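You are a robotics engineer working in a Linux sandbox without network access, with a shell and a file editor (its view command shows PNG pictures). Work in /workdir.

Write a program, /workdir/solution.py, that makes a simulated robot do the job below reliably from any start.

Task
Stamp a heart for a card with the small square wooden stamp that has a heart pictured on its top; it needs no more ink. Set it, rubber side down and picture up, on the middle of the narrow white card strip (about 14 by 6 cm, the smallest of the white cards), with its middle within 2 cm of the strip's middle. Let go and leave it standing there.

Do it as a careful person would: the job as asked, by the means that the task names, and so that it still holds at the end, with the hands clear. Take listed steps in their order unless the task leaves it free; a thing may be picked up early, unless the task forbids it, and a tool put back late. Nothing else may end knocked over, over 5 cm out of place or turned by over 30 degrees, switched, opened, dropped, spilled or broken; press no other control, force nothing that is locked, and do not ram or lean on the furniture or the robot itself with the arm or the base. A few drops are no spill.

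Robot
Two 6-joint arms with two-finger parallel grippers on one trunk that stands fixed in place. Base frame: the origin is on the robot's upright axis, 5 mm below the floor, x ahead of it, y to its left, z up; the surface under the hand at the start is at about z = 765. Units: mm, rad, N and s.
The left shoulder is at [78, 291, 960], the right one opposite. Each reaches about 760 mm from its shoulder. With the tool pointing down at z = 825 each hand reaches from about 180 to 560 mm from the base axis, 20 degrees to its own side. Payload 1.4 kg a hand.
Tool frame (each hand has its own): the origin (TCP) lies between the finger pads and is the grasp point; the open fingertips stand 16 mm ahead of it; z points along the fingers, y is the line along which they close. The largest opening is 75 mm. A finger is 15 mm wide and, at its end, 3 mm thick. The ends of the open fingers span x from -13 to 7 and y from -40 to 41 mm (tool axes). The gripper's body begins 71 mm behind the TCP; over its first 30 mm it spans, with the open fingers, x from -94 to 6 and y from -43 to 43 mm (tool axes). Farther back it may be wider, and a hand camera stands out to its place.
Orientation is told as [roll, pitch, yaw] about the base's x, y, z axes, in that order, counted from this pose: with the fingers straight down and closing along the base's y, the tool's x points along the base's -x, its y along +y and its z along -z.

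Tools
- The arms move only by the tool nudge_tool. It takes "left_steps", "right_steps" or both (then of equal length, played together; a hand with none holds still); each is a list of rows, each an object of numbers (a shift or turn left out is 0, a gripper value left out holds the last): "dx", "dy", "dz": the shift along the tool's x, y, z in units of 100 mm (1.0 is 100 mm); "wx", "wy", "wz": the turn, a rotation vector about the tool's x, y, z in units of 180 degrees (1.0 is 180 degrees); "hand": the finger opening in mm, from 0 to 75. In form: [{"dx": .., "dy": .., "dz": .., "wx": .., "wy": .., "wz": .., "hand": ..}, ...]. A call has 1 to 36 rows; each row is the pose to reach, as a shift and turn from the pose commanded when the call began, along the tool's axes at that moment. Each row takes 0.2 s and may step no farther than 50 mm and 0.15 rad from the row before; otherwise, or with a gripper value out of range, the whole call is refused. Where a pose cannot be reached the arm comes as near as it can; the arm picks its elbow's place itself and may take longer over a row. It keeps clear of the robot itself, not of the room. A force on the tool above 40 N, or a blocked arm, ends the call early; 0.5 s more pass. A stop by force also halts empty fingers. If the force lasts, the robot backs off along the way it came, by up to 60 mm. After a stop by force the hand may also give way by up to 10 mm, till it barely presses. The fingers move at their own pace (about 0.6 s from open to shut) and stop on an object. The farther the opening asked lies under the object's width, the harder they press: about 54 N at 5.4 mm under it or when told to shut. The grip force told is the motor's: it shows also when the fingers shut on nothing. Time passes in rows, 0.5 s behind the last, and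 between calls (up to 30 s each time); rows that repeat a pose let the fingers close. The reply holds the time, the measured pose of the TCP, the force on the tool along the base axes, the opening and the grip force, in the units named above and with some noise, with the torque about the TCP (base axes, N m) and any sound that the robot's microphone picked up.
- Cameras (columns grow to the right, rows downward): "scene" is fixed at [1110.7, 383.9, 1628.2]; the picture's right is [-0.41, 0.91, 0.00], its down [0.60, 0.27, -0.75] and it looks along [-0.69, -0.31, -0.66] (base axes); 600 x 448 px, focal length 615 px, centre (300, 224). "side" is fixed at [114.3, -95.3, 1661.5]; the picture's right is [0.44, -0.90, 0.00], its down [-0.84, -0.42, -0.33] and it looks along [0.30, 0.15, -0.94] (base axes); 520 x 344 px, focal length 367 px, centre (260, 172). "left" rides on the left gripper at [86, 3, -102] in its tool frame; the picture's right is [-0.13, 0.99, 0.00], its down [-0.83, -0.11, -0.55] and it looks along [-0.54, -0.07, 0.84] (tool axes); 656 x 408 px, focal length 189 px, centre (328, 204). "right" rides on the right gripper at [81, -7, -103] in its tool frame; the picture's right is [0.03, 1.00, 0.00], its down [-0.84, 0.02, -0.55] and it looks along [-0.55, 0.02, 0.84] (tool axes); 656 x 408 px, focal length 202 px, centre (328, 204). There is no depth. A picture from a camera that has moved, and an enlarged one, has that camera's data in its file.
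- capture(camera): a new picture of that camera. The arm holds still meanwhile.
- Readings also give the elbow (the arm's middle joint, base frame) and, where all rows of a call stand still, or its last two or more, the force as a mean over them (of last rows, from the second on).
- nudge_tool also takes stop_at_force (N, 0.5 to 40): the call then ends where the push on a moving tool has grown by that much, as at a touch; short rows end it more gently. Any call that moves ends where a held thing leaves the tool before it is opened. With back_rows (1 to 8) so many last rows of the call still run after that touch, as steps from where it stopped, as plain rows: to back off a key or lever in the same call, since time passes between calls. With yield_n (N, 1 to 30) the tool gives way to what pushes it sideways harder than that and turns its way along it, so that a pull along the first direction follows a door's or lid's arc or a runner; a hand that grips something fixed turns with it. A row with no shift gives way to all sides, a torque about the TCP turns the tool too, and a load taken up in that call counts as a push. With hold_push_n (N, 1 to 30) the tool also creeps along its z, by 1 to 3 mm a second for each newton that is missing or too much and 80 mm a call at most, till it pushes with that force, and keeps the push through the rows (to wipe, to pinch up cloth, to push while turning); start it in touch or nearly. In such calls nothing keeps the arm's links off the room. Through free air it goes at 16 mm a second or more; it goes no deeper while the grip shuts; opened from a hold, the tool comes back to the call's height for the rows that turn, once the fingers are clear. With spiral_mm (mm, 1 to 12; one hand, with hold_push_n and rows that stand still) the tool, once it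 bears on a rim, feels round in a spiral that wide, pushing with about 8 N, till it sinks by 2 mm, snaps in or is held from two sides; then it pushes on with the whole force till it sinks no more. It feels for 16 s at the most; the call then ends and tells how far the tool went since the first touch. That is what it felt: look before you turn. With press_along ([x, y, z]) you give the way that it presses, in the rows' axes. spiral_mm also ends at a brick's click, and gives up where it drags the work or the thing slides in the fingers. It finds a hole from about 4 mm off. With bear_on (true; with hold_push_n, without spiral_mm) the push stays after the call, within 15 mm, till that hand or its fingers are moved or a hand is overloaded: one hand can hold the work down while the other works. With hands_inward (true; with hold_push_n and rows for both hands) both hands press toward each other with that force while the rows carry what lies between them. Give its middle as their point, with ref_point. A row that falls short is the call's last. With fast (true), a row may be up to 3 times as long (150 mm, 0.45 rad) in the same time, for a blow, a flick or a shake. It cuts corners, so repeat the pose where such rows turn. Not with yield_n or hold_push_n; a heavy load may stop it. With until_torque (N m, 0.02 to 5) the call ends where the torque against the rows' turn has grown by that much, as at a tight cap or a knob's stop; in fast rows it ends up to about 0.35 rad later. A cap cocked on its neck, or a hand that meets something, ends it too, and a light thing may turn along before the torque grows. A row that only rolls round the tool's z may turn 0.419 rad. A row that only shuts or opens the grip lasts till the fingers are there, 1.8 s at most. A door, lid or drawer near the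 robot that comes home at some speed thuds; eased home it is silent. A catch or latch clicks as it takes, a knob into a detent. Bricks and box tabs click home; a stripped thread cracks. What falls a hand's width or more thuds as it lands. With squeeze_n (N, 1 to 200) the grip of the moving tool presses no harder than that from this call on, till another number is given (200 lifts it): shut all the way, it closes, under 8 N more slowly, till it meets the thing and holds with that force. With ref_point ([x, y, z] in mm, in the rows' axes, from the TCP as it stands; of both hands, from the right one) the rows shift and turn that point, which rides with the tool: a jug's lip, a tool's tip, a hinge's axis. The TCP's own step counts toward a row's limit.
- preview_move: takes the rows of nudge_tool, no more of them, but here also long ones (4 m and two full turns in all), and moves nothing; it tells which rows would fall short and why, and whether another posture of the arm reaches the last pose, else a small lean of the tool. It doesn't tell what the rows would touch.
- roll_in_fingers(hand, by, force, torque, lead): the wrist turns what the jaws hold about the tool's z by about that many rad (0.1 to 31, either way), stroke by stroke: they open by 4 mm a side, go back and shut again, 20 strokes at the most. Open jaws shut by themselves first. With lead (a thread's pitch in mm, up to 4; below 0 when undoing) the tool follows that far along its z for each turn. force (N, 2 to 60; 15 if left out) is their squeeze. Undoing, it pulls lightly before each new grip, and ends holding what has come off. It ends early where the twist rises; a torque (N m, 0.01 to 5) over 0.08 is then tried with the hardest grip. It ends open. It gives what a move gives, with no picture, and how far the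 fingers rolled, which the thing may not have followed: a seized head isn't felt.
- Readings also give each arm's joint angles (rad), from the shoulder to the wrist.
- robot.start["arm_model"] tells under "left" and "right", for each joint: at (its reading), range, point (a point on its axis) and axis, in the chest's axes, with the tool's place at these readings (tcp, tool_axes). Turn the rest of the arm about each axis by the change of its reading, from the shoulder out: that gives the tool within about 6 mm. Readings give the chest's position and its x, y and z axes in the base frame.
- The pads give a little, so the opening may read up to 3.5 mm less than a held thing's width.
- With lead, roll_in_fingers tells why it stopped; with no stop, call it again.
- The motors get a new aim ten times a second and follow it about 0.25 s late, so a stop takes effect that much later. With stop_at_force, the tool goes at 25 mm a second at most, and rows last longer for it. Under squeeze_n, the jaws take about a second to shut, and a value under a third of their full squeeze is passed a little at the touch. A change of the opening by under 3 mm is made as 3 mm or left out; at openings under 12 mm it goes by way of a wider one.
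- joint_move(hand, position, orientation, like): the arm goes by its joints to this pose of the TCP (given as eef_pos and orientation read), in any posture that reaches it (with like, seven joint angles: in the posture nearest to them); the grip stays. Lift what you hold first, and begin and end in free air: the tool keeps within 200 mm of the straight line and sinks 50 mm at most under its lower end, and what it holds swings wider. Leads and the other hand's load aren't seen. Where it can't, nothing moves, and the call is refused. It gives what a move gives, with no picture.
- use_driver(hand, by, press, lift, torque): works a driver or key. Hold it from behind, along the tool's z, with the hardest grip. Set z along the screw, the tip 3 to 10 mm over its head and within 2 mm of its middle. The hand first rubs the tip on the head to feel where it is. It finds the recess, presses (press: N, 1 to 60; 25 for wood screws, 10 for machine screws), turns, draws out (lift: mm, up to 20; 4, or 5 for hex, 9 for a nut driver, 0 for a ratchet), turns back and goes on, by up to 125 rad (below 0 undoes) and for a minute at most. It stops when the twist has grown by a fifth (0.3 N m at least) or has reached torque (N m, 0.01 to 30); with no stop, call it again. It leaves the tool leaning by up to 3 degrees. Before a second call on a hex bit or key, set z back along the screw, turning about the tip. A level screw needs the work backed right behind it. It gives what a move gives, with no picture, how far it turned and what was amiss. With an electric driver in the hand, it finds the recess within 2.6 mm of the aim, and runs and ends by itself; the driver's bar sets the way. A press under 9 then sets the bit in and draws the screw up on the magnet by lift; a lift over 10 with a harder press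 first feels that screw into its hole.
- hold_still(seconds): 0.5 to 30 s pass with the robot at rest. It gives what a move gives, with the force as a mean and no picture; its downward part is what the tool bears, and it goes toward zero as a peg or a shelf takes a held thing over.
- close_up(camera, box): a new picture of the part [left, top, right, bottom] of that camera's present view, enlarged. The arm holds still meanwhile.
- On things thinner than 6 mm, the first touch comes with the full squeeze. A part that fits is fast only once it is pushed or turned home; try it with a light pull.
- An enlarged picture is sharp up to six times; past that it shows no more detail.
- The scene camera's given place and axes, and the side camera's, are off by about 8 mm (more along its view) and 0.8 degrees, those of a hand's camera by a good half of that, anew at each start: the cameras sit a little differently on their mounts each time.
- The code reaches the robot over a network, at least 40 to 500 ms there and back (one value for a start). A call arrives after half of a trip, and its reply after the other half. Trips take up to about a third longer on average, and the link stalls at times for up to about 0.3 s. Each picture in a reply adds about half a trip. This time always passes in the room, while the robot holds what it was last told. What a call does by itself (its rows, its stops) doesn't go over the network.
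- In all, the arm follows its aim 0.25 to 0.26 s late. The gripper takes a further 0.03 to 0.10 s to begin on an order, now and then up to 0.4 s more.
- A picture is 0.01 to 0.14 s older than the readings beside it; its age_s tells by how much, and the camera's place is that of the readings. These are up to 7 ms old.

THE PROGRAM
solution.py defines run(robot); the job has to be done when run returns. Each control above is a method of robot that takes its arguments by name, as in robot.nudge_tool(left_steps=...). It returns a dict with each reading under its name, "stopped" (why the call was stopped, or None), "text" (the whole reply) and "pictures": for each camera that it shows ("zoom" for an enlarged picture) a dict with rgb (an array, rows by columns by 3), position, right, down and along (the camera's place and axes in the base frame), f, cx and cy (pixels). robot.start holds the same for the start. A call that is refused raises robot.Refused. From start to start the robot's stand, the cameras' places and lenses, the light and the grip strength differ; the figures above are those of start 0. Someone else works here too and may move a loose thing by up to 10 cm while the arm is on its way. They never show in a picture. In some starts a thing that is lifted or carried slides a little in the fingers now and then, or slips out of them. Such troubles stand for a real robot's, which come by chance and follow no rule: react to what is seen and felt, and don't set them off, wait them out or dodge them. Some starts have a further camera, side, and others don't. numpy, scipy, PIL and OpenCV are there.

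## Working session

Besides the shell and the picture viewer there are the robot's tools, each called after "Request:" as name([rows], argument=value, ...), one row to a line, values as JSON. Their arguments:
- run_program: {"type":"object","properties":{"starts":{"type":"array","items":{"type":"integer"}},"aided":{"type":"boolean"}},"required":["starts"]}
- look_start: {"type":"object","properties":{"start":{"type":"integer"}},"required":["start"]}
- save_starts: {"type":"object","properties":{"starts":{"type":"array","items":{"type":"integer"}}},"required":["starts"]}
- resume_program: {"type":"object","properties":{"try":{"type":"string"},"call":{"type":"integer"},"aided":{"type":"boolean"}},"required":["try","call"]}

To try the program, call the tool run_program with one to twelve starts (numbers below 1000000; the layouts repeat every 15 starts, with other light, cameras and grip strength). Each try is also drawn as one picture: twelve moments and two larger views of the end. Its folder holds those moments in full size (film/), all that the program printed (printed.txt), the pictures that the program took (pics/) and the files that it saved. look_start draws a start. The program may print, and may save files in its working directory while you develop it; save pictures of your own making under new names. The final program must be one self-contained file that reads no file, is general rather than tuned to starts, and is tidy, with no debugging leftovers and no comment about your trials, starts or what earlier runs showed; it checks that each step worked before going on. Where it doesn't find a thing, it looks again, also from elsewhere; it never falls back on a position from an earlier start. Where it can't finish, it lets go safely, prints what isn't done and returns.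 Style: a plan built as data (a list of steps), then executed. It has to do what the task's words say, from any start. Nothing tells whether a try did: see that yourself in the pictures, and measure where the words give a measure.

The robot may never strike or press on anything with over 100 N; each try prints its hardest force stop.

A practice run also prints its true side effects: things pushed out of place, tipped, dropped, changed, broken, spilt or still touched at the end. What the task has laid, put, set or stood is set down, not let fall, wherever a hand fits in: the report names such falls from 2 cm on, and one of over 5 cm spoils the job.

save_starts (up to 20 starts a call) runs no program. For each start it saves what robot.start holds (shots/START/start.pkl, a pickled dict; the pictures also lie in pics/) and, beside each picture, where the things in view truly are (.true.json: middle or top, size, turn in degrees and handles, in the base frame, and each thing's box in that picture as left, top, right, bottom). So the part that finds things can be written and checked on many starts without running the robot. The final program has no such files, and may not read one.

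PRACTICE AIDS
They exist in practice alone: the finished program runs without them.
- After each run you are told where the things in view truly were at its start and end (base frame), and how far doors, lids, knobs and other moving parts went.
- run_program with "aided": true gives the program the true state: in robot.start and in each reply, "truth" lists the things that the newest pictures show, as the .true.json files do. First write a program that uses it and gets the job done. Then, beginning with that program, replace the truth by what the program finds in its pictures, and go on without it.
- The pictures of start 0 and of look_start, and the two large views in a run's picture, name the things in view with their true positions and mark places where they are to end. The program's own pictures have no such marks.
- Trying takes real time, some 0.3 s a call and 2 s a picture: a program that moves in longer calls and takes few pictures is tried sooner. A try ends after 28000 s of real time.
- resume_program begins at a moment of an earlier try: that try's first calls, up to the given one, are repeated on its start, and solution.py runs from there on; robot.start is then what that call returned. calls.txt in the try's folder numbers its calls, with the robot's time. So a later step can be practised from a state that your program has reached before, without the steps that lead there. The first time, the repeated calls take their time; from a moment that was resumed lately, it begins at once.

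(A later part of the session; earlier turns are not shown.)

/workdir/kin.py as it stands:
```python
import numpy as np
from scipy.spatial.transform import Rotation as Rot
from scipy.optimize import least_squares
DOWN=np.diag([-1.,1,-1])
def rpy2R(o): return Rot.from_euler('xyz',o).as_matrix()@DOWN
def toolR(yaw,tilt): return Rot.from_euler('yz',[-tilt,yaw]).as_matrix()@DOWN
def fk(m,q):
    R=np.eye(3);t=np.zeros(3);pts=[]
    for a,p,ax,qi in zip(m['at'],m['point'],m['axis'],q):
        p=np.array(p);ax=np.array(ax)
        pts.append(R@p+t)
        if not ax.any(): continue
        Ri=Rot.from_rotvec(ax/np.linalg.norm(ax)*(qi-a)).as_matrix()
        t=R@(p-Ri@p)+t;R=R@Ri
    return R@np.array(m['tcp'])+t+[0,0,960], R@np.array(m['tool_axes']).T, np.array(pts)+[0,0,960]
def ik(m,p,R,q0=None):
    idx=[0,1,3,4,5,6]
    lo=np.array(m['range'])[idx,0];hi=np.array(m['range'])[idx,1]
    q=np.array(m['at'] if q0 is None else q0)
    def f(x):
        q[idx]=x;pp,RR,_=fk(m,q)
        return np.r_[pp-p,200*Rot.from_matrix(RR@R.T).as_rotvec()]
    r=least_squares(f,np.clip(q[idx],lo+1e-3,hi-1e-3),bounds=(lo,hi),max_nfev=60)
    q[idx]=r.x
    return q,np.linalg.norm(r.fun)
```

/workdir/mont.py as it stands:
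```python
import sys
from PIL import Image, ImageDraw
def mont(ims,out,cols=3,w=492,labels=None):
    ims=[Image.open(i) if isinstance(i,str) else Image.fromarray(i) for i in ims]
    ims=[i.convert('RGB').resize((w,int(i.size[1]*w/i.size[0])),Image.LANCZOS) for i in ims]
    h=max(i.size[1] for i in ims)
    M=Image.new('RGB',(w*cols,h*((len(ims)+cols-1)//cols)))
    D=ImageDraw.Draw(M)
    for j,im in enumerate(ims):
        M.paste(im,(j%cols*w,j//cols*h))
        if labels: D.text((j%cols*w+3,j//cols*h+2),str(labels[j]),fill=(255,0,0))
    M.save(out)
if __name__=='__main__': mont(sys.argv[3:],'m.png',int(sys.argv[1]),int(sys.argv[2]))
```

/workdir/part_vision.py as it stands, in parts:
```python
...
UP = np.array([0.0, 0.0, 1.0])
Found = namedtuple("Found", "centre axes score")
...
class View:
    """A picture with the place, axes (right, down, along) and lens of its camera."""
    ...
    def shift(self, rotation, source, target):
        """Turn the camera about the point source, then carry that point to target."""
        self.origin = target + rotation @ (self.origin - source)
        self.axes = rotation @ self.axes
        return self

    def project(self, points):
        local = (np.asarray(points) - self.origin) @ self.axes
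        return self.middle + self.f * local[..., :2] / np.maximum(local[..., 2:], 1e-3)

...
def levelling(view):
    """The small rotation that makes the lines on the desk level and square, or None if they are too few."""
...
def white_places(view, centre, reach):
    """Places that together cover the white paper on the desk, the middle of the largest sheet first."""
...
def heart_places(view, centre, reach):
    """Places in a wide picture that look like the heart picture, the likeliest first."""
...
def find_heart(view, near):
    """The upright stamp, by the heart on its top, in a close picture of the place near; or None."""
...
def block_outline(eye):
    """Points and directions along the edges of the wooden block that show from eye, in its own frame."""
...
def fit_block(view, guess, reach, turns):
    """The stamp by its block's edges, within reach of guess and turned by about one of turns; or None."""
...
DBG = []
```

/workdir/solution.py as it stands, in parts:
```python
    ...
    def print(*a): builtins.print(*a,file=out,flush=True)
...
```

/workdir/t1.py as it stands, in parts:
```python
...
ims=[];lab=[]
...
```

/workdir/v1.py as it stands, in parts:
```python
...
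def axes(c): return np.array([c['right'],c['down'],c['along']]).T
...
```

```bash
cd /workdir; cat > t2.py <<'E'
from t1 import *
from kin import rpy2R
def drawstamp(v,s,crop=True):
    im=v.rgb.copy()
    if s:
        P,_=block_outline((v.origin-s.centre)@s.axes)
        for p in v.project(s.centre+P@s.axes.T): cv2.circle(im,tuple(np.int32(np.round(p))),1,(255,0,0),-1)
        if crop:
            k=v.f/((s.centre-v.origin)@v.axes[:,2])
            im=cv2.getRectSubPix(im,(int(80*k),int(56*k)),tuple(v.project(s.centre)))
    return im
if __name__=='__main__':
  for i in ['003_start%d'%k for k in [1,2,3,4,5,6,7,9]]:
    L=pickle.load(open(f'runs/{i}/log.pkl','rb')); E=np.eye(3); held=None
    for t,r in L:
        if 'left_eef_pos' in r: tcp=np.array(r['left_eef_pos']);RT=rpy2R(r['left_orientation']);gap=r['left_finger_gap']
        if t=='start': st=np.array([x for x in (r['truth']['things'] if isinstance(r['truth'],dict) else r['truth']) if x['name']=='wooden heart stamp'][0]['centre'])
        if t in('start','survey'):
            v=View(r['pictures']['left']); E=levelling(v); v.shift(E,tcp,tcp)
            print(i,t,np.array(heart_places(v,np.array([450,0,800.]),350))[:,:2].ravel(),st[:2],'white',np.array(white_places(v,np.array([550,0,765.]),400))[:,:2].ravel())
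        if 'zoom' in r['pictures']:
            v=View(r['pictures']['zoom']).shift(E,tcp,tcp); t0=time.time(); st=np.array(r['T']['wooden heart stamp']['centre'])
            if t=='stamp0': s=find_heart(v,st+UP*11)
            elif t in('stamp1','stamp2'):
                s=fit_block(v,last,15,[UP*a for a in(-.07,0,.07)])
                if s: held=Found(RT.T@(s.centre-tcp),RT.T@s.axes,0)
            elif t in('held','over','down') and gap>20:
                s=fit_block(v,Found(RT@held.centre+tcp,RT@held.axes,0),12,[RT[:,1]*a for a in(-.15,0,.15)])
            elif t=='end': s=find_heart(v,np.array(r['T']['white card strip']['centre'])+UP*23)
            else: continue
            last=s or last
            print('  ',t,s and s.centre-st,s and np.degrees(Rotation.from_matrix(s.axes).as_euler('zxy')),round(DBG[-1],2),round(time.time()-t0,1), s and (E@RT).T@(s.centre-tcp))
            if t!='stamp0': ims.append(drawstamp(v,s));lab.append(i[-1]+t)
  mont(ims,'m.png',7,220,lab)
E
python3 t2.py
```

```text
003_start1 start [ 307.5   45.   541.5 -121.5  331.5   51.   606.  -100.5] [299.  50.] white [ 550.  268.  494.   44.  422.  376.  886. -356.]
003_start1 survey [ 310.5   49.5  619.5 -303.   640.5 -255.   697.5 -145.5] [299.  50.] white [550. 180. 550. 376. 534.  20. 418. 308.]
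   stamp0 [10.3  0.6 -8.9] [-83.9   0.    0. ] 0.97 0.2 [ 20.5   0.4 108.2]
   stamp1 [15.3  2.6 -1.9] [-84.1  -0.    0.1] 0.99 0.4 [35.4  4.9 65.8]
   stamp2 [14.5  3.  -0.9] [-83.8   0.4  -1.3] 0.92 0.5 [13.5  1.7 40.1]
   end None None 0.65 0.2 None
003_start2 start [ 328.5  -90.   676.5  208.5  553.5 -300.   355.5  -87. ] [326. -61.] white [ 610.   76.  494. -132.  470.  124.  718.  192.]
003_start2 survey [ 322.5  -84.   615.   291.   646.5  292.5  550.5 -283.5] [326. -61.] white [ 586.   72.  546. -116.  610.  256.  718.    4.]
   stamp0 [ -7.7 -12.6  11.7] [-90.6   0.    0. ] 0.98 0.2 [ 38.8 -17.   91.1]
   stamp1 [-11.2 -14.4   7.7] [-91.4  -1.3   1.4] 0.99 0.5 [ 43.6 -15.1  39.1]
   stamp2 [-11.1 -11.7   9.2] [-89.4  -0.7   1.4] 0.96 0.5 [ 12.5 -11.1  -3.9]
   held [-12.7 -12.3  10.1] [-90.9   3.1   0.7] 0.97 0.5 [10.5 -6.5 -4.9]
   over None None 0.17 0.4 None
   down [-12.5  -6.5   8.2] [-112.6    1.1   -1.8] 0.99 0.4 [10.1 -6.4 -4.4]
   end None None 0.81 0.2 None
003_start3 start [ 328.5   -6.   531.  -204.   657.   258.   748.5 -253.5] [319. -10.] white [ 594.  172.  866. -228.  494.  -44.  698.  276.]
003_start3 survey [ 325.5   -9.   595.5  315.   631.5 -180.   571.5 -300. ] [319. -10.] white [562. 112. 522. -56. 522. 272. 682. 200.]
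   stamp0 [-2.2 -9.2 -5.4] [-92.2   0.    0. ] 0.97 0.2 [ 30.4 -10.9 105.7]
   stamp1 [  1.8 -12.3   0.8] [-92.1  -2.6   1.9] 0.93 0.4 [44.  -6.5 59.2]
   stamp2 [  4.  -11.3   0.5] [-91.7  -2.    1.4] 0.99 0.5 [ 23.9 -13.3  43.7]
   end None None 0.58 0.2 None
003_start4 start [ 342.   -6.  579. -210.  651.  291.  366.   -3.] [343.   0.] white [602. 188. 522. -36. 462. 240. 714.  88.]
003_start4 survey [ 339.     4.5  613.5 -156.   556.5 -177.   688.5 -205.5] [343.   0.] white [574. 148. 554. -28. 610. 372. 474. 276.]
   stamp0 [ 0.4  1.6 -5. ] [-87.9   0.    0. ] 0.97 0.2 [ 36.   -1.5 106.4]
   stamp1 [ 5.4  2.7 -5.8] [-87.9   0.5   1.1] 0.99 0.4 [45.1  3.2 61. ]
   stamp2 [ 5.9  2.6 -4.8] [-87.6   0.2   1.2] 0.91 0.4 [ 7.   1.7 17.4]
   held [ 5.6  2.7 -4.4] [-86.3   1.4  -2.5] 0.99 0.3 [10.3  0.7 23.7]
   over [ 5.5  4.  -5.7] [-100.2    4.2    6.7] 0.61 0.3 [13.6  2.7 21.7]
   down [ 6.4 -2.4 -7. ] [-106.7    0.4   -3.4] 0.94 0.3 [10.8  0.8 22.6]
   end None None 0.8 0.2 None
003_start5 start [ 363.    19.5  681.   301.5  558.  -159.   190.5  219. ] [365.  20.] white [626. 196. 718. 336. 510. -28. 710.  68.]
003_start5 survey [ 364.5   21.   678.  -271.5  570.  -168.   621.  -159. ] [365.  20.] white [610. 120. 630. 376. 546. -28. 514. 260.]
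   stamp0 [3.1 1.9 1.4] [-90.6   0.    0. ] 0.98 0.1 [32.1  7.6 97.6]
   stamp1 [ 5.8  2.4 -2.3] [-90.   -0.9  -0.5] 0.94 0.3 [44.   8.6 59.4]
   stamp2 [ 5.3  3.6 -1.9] [-89.9  -0.3  -0.8] 0.91 0.4 [ 4.1  2.7 14.1]
   held [ 5.1  5.4 -0.5] [-90.7  -1.2  -1.2] 0.93 0.3 [ 1.9 -1.8 12.2]
   over None None 0.43 0.3 None
   down [-1.  -1.4 -4.9] [-106.3   -3.    -3.2] 0.96 0.3 [ 3.4 -1.8 13.9]
   end [ 14.8  -5.1 -16.8] [-93.3   0.    0. ] 0.86 0.2 [-20.9   5.4 193. ]
003_start6 start [ 286.5    3.   606.   318.   654.  -298.5  523.5 -174. ] [285.  14.] white [546. 232. 478.   4. 406. 280. 646. 356.]
003_start6 survey [ 286.5    7.5  646.5 -288.   646.5 -151.5  582.  -163.5] [285.  14.] white [530. 140. 562. 376. 510. -24. 426. 276.]
   stamp0 [ 1.6 -4.1 -6.1] [-86.8   0.    0. ] 0.97 0.2 [ 33.4  -7.8 102.9]
   stamp1 [ 8.8 -2.8 -5. ] [-87.1  -0.5   0.4] 0.98 0.4 [41.6  0.3 66.2]
   stamp2 [ 9.4 -2.  -4.4] [-86.1   0.3   0.1] 0.99 0.4 [20.4 -1.4 39.6]
   end None None 0.6 0.2 None
003_start7 start [ 309.   -40.5  628.5  -64.5  532.5 -240.   336.   -42. ] [300. -40.] white [570.  56. 470. 248. 666. -56. 670. 168.]
003_start7 survey [ 309.   -45.   571.5  325.5  601.5  328.5  540.  -229.5] [300. -40.] white [554.  92. 590. 292. 534. -80. 442. 224.]
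   stamp0 [ 4.4  0.3 -2.4] [-88.   0.   0.] 0.98 0.2 [30.5 -1.3 97.9]
   stamp1 [ 9.5  0.8 -1.2] [-88.5  -0.6  -0.1] 0.98 0.4 [37.9  2.3 59.3]
   stamp2 [ 8.9  1.3 -1.1] [-87.4   0.4  -0.9] 0.99 0.4 [20.1  2.6 37. ]
   end None None 0.73 0.2 None
003_start9 start [ 324.   -72.   669.   148.5  595.5 -276.   348.   -76.5] [334. -82.] white [ 598.   52.  926. -376.  474. -136.  710.  160.]
003_start9 survey [ 328.5  -66.   783.  -304.5  678.   159.   619.5 -129. ] [334. -82.] white [ 582.   44.  546. -132.  682.  164.  510.  184.]
   stamp0 [ 0.9 10.2 -1.2] [-98.2   0.    0. ] 0.98 0.2 [68.1 -8.7 97.9]
   stamp1 [11.3  4.9 -4.4] [-97.8   1.   -0.4] 0.95 0.4 [50.2 18.7 65.9]
   stamp2 [ 8.1  3.2 -3.1] [-96.8   1.2  -0.9] 0.9 0.4 [ 4.   4.2 16.4]
   held [ 6.7  3.5 -1.7] [-96.6   0.1  -0.4] 0.9 0.3 [ 2.9 -0.7 15.3]
   over None None 0.28 0.3 None
   down [ 6.9 -1.5 -7.1] [-118.5   -2.4   -2.5] 0.96 0.3 [ 1.9 -0.7 16.2]
   end [ 5.3 -2.5 -6.9] [-119.5    0.     0. ] 0.91 0.2 [-20.5  -3.6 180.3]
```

View /workdir/m.png

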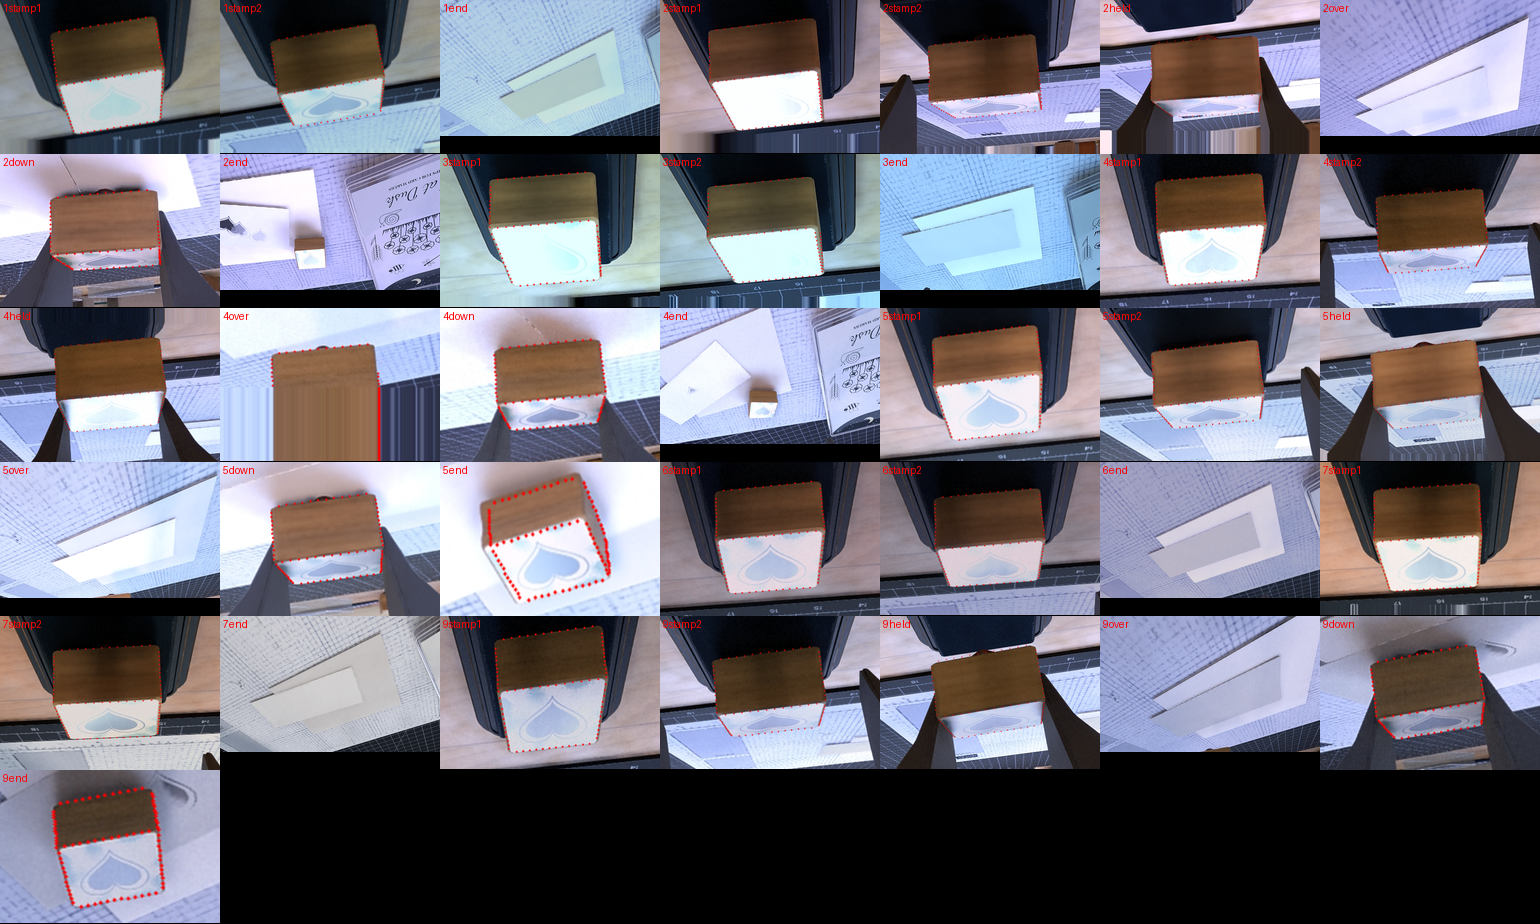

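```bash
cd /workdir; head -c 600 runs/003_start5/calls.txt; cat > t3.py <<'E'
import pickle,re,numpy as np
from kin import *
np.set_printoptions(precision=1,suppress=True,linewidth=170)
for i in [5,9,2]:
    L=pickle.load(open(f'runs/003_start{i}/log.pkl','rb'))
    lines=[l for l in open(f'runs/003_start{i}/out.txt') if l.startswith('t ')][1:]
    mv=[r for t,r in L if t=='move']
    prev=mv[0]; pc=np.array(prev['left_eef_pos']);Rc=rpy2R(prev['left_orientation']); pc2=pc.copy()
    for l,r in zip(lines,mv[1:]):
        a=[np.array(x.split(),float) for x in re.findall(r'\[([^\],]*)\]',l)[:3]]
        p0,R0=np.array(prev['left_eef_pos']),rpy2R(prev['left_orientation']);p1,R1=np.array(r['left_eef_pos']),rpy2R(r['left_orientation'])
        Rt=Rot.from_rotvec(-np.radians(a[2])).as_matrix()@R1
        d=R0.T@(a[0]-p0); pc=pc+Rc@d; pc2+=a[0]-p0; Rc=Rc@R0.T@Rt
        print(i,'step',a[0]-p0,'lag',p1-pc,'lag2',p1-pc2,np.degrees(Rot.from_matrix(R1@Rc.T).as_rotvec()),r['left_wrist_force']); prev=r
E
python3 t3.py
```

```text
1 2.4 s nudge_tool
2 3.9 s nudge_tool
3 4.1 s capture
4 5.9 s nudge_tool
5 6.1 s close_up
6 8.3 s nudge_tool
7 8.5 s close_up
8 10.5 s nudge_tool
9 11.6 s nudge_tool
10 11.8 s close_up
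11 12.8 s nudge_tool
12 14.2 s nudge_tool
13 15.1 s nudge_tool
14 15.3 s close_up
15 18.1 s nudge_tool
16 19.8 s nudge_tool
17 20.0 s close_up
18 23.6 s nudge_tool
19 23.8 s close_up
20 25.6 s nudge_tool
21 26.7 s nudge_tool
22 27.6 s nudge_tool
23 28.5 s nudge_tool
24 29.4 s nudge_tool
25 30.4 s nudge_tool
26 30.6 s close_up
27 32.3 s nudge_tool
28 33.9 s nudge_tool
29 35.6 s nudge_tool
30 35.8 s close_up
5 step [ 87.5 -74.5  29.2] lag [-2.9 -0.3  0.3] lag2 [-2.9 -0.3  0.3] [-0.2  0.3 -0.4] [-3.3, 1.7, -1.5]
5 step [156.6  -9.7 -72.3] lag [-1.3  1.6  1.9] lag2 [-0.9  2.9  2.7] [0.4 0.4 0.4] [-0.3, -1.0, 0.7]
5 step [-160.7 -137.7  -27.4] lag [-0.4  1.4  2.9] lag2 [-0.7  3.7  3.5] [-0.3 -0.5 -0.5] [-1.2, 1.7, 1.4]
5 step [-30.2  -0.8 -10.8] lag [ 0.5  0.  -2.9] lag2 [ 0.1  2.1 -2. ] [ 0.1  0.5 -0.2] [5.1, -7.7, -0.6]
5 step [ -0.8   1.6 -19.5] lag [ 0.8 -0.8  3.9] lag2 [0.5 1.2 4.8] [-0.7 -0.2  0.2] [1.8, -1.2, 2.1]
5 step [ -0.4   0.9 -21.8] lag [ 0.4 -0.9  5.3] lag2 [0.1 1.4 6.2] [-0.6 -0.3  0.4] [0.2, -0.7, 3.2]
5 step [  0.4  -0.2 -31.4] lag [ 2.7 -2.2  5.9] lag2 [2.2 0.4 6.8] [-0.6 -0.7  0.3] [0.5, -0.2, 2.5]
5 step [-2.1  1.  -7.6] lag [ 2.2 -0.6  4.6] lag2 [1.6 2.1 5.5] [-0.2 -0.6  0.2] [-3.8, 3.0, 1.9]
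5 step [0. 0. 0.] lag [ 0.6 -1.5  2.8] lag2 [0.  1.2 3.7] [-0.3 -0.4 -0.2] [-1.8, 1.3, 1.4]
5 step [ 2.2 -0.8 40.1] lag [-3.7  3.4 -8. ] lag2 [-4.   5.9 -7.1] [ 0.7  0.7 -0.2] [0.2, -0.5, -2.4]
5 step [250.2 112.8   0.8] lag [ 0.  -0.9  3.1] lag2 [-0.7  2.5  5.7] [-0.  -0.2 -0. ] [-10.4, 2.6, 1.0]
5 step [ 25.5  -5.1 -37.8] lag [-1.8 -2.3  3.8] lag2 [-2.6  1.1  6.3] [-0.2 -0.1  0.2] [-6.4, 1.7, -0.2]
5 step [  1.9   1.4 -10.6] lag [-1.2 -2.5  6.1] lag2 [-2.1  1.   8.6] [-0.1 -0.2  0.1] [-2.4, 0.1, 1.3]
5 step [-0.5  0.1 -7.3] lag [ 0.2 -2.4  7.8] lag2 [-0.7  1.1 10.3] [-0.1 -0.5  0.1] [-11.9, 4.0, 2.2]
5 step [-1.4 -0.1 -6.7] lag [ 1.1 -2.2  8.3] lag2 [ 0.2  1.3 10.8] [-0.2 -0.5 -0. ] [-3.6, 0.6, 0.9]
5 step [-0.9 -0.2 -5.5] lag [ 3.8 -2.  13.4] lag2 [ 2.8  1.5 15.9] [-0.4 -1.1 -0.1] [0.0, 0.6, 3.3]
5 step [ -2.6  -0.2 -10.1] lag [ 9.1 -4.3 21.9] lag2 [ 7.9 -0.7 24.5] [-0.9 -2.7 -0.1] [-8.1, 3.6, 5.3]
5 step [0. 0. 0.] lag [ 6.5 -2.8 13.6] lag2 [ 5.3  0.8 16.2] [-0.6 -1.8 -0.1] [-2.5, 0.3, 1.9]
5 step [-2.5  0.7 49.7] lag [ -4.7   0.3 -13.2] lag2 [ -4.3   3.4 -10.6] [ 0.2  1.2 -0.2] [-7.3, 2.4, -1.8]
5 step [-76.7  22.9 116.8] lag [-2.8  0.3 -7.5] lag2 [-4.9  3.5 -6.6] [-0.1  0.9 -0.1] [-6.1, 1.2, -2.1]
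9 step [74.3 23.  31.8] lag [-4.  -0.2  1.9] lag2 [-4.  -0.2  1.9] [-0.3  0.2  0.2] [-7.4, 3.7, -3.9]
9 step [141.5 -55.6 -76.9] lag [-2.3 -0.6  5.5] lag2 [-2.2 -0.7  5.7] [ 0.1 -0.1  0.1] [8.1, -3.8, 1.7]
9 step [-175.3 -127.7  -28.8] lag [27.  19.   7.8] lag2 [26.8 19.2  8.5] [-1.  -4.5 -4.5] [-0.7, 0.9, 1.2]
9 step [-59.  -19.9 -12.8] lag [21.2 28.2 -9.7] lag2 [21.9 24.  -4.8] [ 0.1 -2.6 -4.4] [0.2, -0.4, -1.4]
9 step [  4.9  -4.8 -11.7] lag [25.9 20.5  4.8] lag2 [26.4 16.6  9.5] [-1.7 -3.7 -4.1] [0.6, -1.4, 2.1]
9 step [ -4.5   7.4 -29.3] lag [28.  21.1  5.8] lag2 [26.1 17.7 11.1] [-1.6 -3.8 -3.8] [0.0, 1.0, 2.8]
9 step [  0.3  -1.1 -31.6] lag [31.3 20.9  6.6] lag2 [27.3 18.3 12. ] [-1.7 -4.2 -3.7] [0.2, -0.2, 2.7]
9 step [-1.2 -0.6 -7.9] lag [32.  21.   5.6] lag2 [27.5 18.6 11.1] [-1.5 -4.4 -3.7] [0.2, -0.3, 1.7]
9 step [0. 0. 0.] lag [31.8 20.9  5. ] lag2 [27.3 18.5 10.5] [-1.6 -4.2 -4.1] [1.5, -3.4, 2.6]
9 step [ 0.  -0.2 38.5] lag [25.4 26.9 -7.8] lag2 [23.8 23.5 -2.5] [ 0.1 -3.2 -4. ] [1.1, -0.1, -3.0]
9 step [260.   95.1   3. ] lag [33.4  3.3 20.4] lag2 [24.2 17.9 11.5] [-0.8 -4.  -3.6] [-13.5, 6.1, 0.2]
9 step [ 26.1  -8.5 -39. ] lag [35.8  0.7 23.3] lag2 [24.3 17.5 12.5] [-1.  -3.9 -3.7] [-6.5, 3.3, 0.4]
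9 step [ -0.1   0.4 -11. ] lag [38.1 -0.7 27.4] lag2 [25.8 16.2 16.7] [-1.4 -4.1 -3.9] [-6.1, 2.4, 2.5]
9 step [-1.5  1.3 -9.2] lag [38.5 -0.2 26.2] lag2 [25.4 16.8 15.6] [-1.3 -4.  -4.1] [-0.7, 0.3, 0.5]
9 step [ 0.4 -0.6 -3.9] lag [38.9  0.2 26.5] lag2 [25.6 17.4 15.9] [-1.1 -4.2 -4.1] [1.3, -1.0, 1.4]
9 step [-0.2 -0.6 -5.3] lag [40.2 -1.  29.5] lag2 [26.6 16.2 18.9] [-1.5 -4.4 -4.1] [-10.3, 5.4, 3.3]
9 step [-1.   1.2 -8. ] lag [45.1 -5.2 36.5] lag2 [30.8 12.1 26.1] [-2.6 -5.5 -4.3] [-12.1, 5.6, 3.7]
9 step [0. 0. 0.] lag [44.5 -5.1 36. ] lag2 [30.2 12.2 25.6] [-2.6 -5.5 -4.3] [-4.4, 0.5, 2.7]
9 step [-3.6  4.  43.3] lag [31.7  2.8  3.4] lag2 [21.3 18.1 -6.7] [-0.8 -2.6 -4.1] [10.7, -5.2, -3.0]
9 step [-70.6  36.3 122.3] lag [30.8 10.1  3.2] lag2 [23.6 18.7 -3.4] [-0.7 -3.1 -4. ] [-6.4, 3.8, -3.8]
2 step [89.5  5.9 13.8] lag [-4.9 -1.4  2.2] lag2 [-4.9 -1.4  2.2] [-0.4  0.2 -0.2] [-7.3, 3.5, -2.7]
2 step [123.2 -35.8 -60.2] lag [-2.4  0.2  3.2] lag2 [-2.1  1.1  3.4] [ 0.3 -0.1  0.4] [-3.1, 0.2, -1.2]
2 step [-165.1 -151.3  -26.2] lag [0.5 2.4 4.8] lag2 [-0.3  4.3  6.1] [-0.2 -0.6 -0.1] [-2.1, 2.9, -1.1]
2 step [-31.8  -3.2 -12.7] lag [-0.6  0.2 -4.6] lag2 [-1.5  2.1 -3. ] [ 0.6  0.8 -0.1] [4.0, -7.4, 0.2]
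2 step [  1.2   2.2 -15.9] lag [-0.7  0.1 -4.1] lag2 [-1.4  1.8 -2.5] [0.4 0.7 0.1] [1.6, -2.2, 1.0]
2 step [ -0.1   0.3 -15.5] lag [ 0.5 -1.6  4.9] lag2 [0.  0.  6.5] [-0.9 -0.1  0.4] [-1.4, 1.9, 2.0]
2 step [ -1.4   1.8 -39. ] lag [ 0.2 -1.8  5. ] lag2 [-0.3  0.4  6.6] [-0.5 -0.2  0.1] [1.0, 0.9, 1.4]
2 step [ 0.3 -0.4 -7.1] lag [ 1.7 -2.9  5.8] lag2 [ 1.1 -0.6  7.4] [-0.5 -0.2 -0.1] [-1.0, 0.0, 1.8]
2 step [0. 0. 0.] lag [ 1.1 -2.4  4.2] lag2 [ 0.5 -0.1  5.8] [-0.4 -0.2  0.1] [0.1, 1.6, 1.0]
2 step [-0.8  0.5 37.8] lag [-1.3  2.7 -7.2] lag2 [-1.7  4.7 -5.6] [ 0.9  0.5 -0.1] [1.3, -2.1, -1.6]
2 step [249.  118.8   1.4] lag [-2.2 -0.7  3. ] lag2 [-2.9  1.8  5. ] [-0.  -0.4  0.3] [-8.7, 2.5, 0.1]
2 step [ 28.4  -9.7 -35.6] lag [-0.7 -1.6  3.9] lag2 [-1.7  0.8  5.7] [-0.2 -0.4 -0. ] [-8.3, 4.5, 0.3]
2 step [ -1.2   1.  -10.7] lag [ 2.2 -3.3 10.6] lag2 [ 1.2 -0.9 12.4] [-0.6 -0.8 -0.2] [-0.2, -0.8, 1.3]
2 step [ -2.9   1.7 -11.7] lag [ 2.8 -2.5  9.6] lag2 [ 1.6  0.  11.4] [-0.6 -0.9 -0.2] [-6.3, 1.5, 1.6]
2 step [-0.4 -0.9 -4. ] lag [ 4.6 -2.2 13.2] lag2 [ 3.3  0.4 15. ] [-0.8 -1.5 -0.1] [-4.8, 1.9, 3.7]
2 step [-1.7 -0.4 -8.6] lag [ 9.9 -2.4 21.1] lag2 [ 8.4  0.3 23. ] [-0.9 -2.9  0.3] [-8.9, 5.7, 4.7]
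2 step [ -5.1   0.1 -13. ] lag [20.3 -2.7 33.2] lag2 [18.2  0.2 35.3] [-1.  -5.2  0.8] [-3.4, 3.5, 6.0]
2 step [0. 0. 0.] lag [21.1 -2.  31.7] lag2 [19.   0.9 33.8] [-1.2 -5.2  0.7] [-3.8, 2.4, 5.7]
2 step [-10.6  -0.6  39.2] lag [ 3.3  3.5 -7.4] lag2 [ 4.7  5.7 -4.5] [-0.1 -0.4  0.5] [-1.6, 1.8, -1.3]
2 step [-67.4  33.  128.3] lag [-0.   2.1 -9.1] lag2 [ 2.6  4.7 -5.7] [-0.1  0.8  0.3] [3.8, -1.6, -0.8]
```

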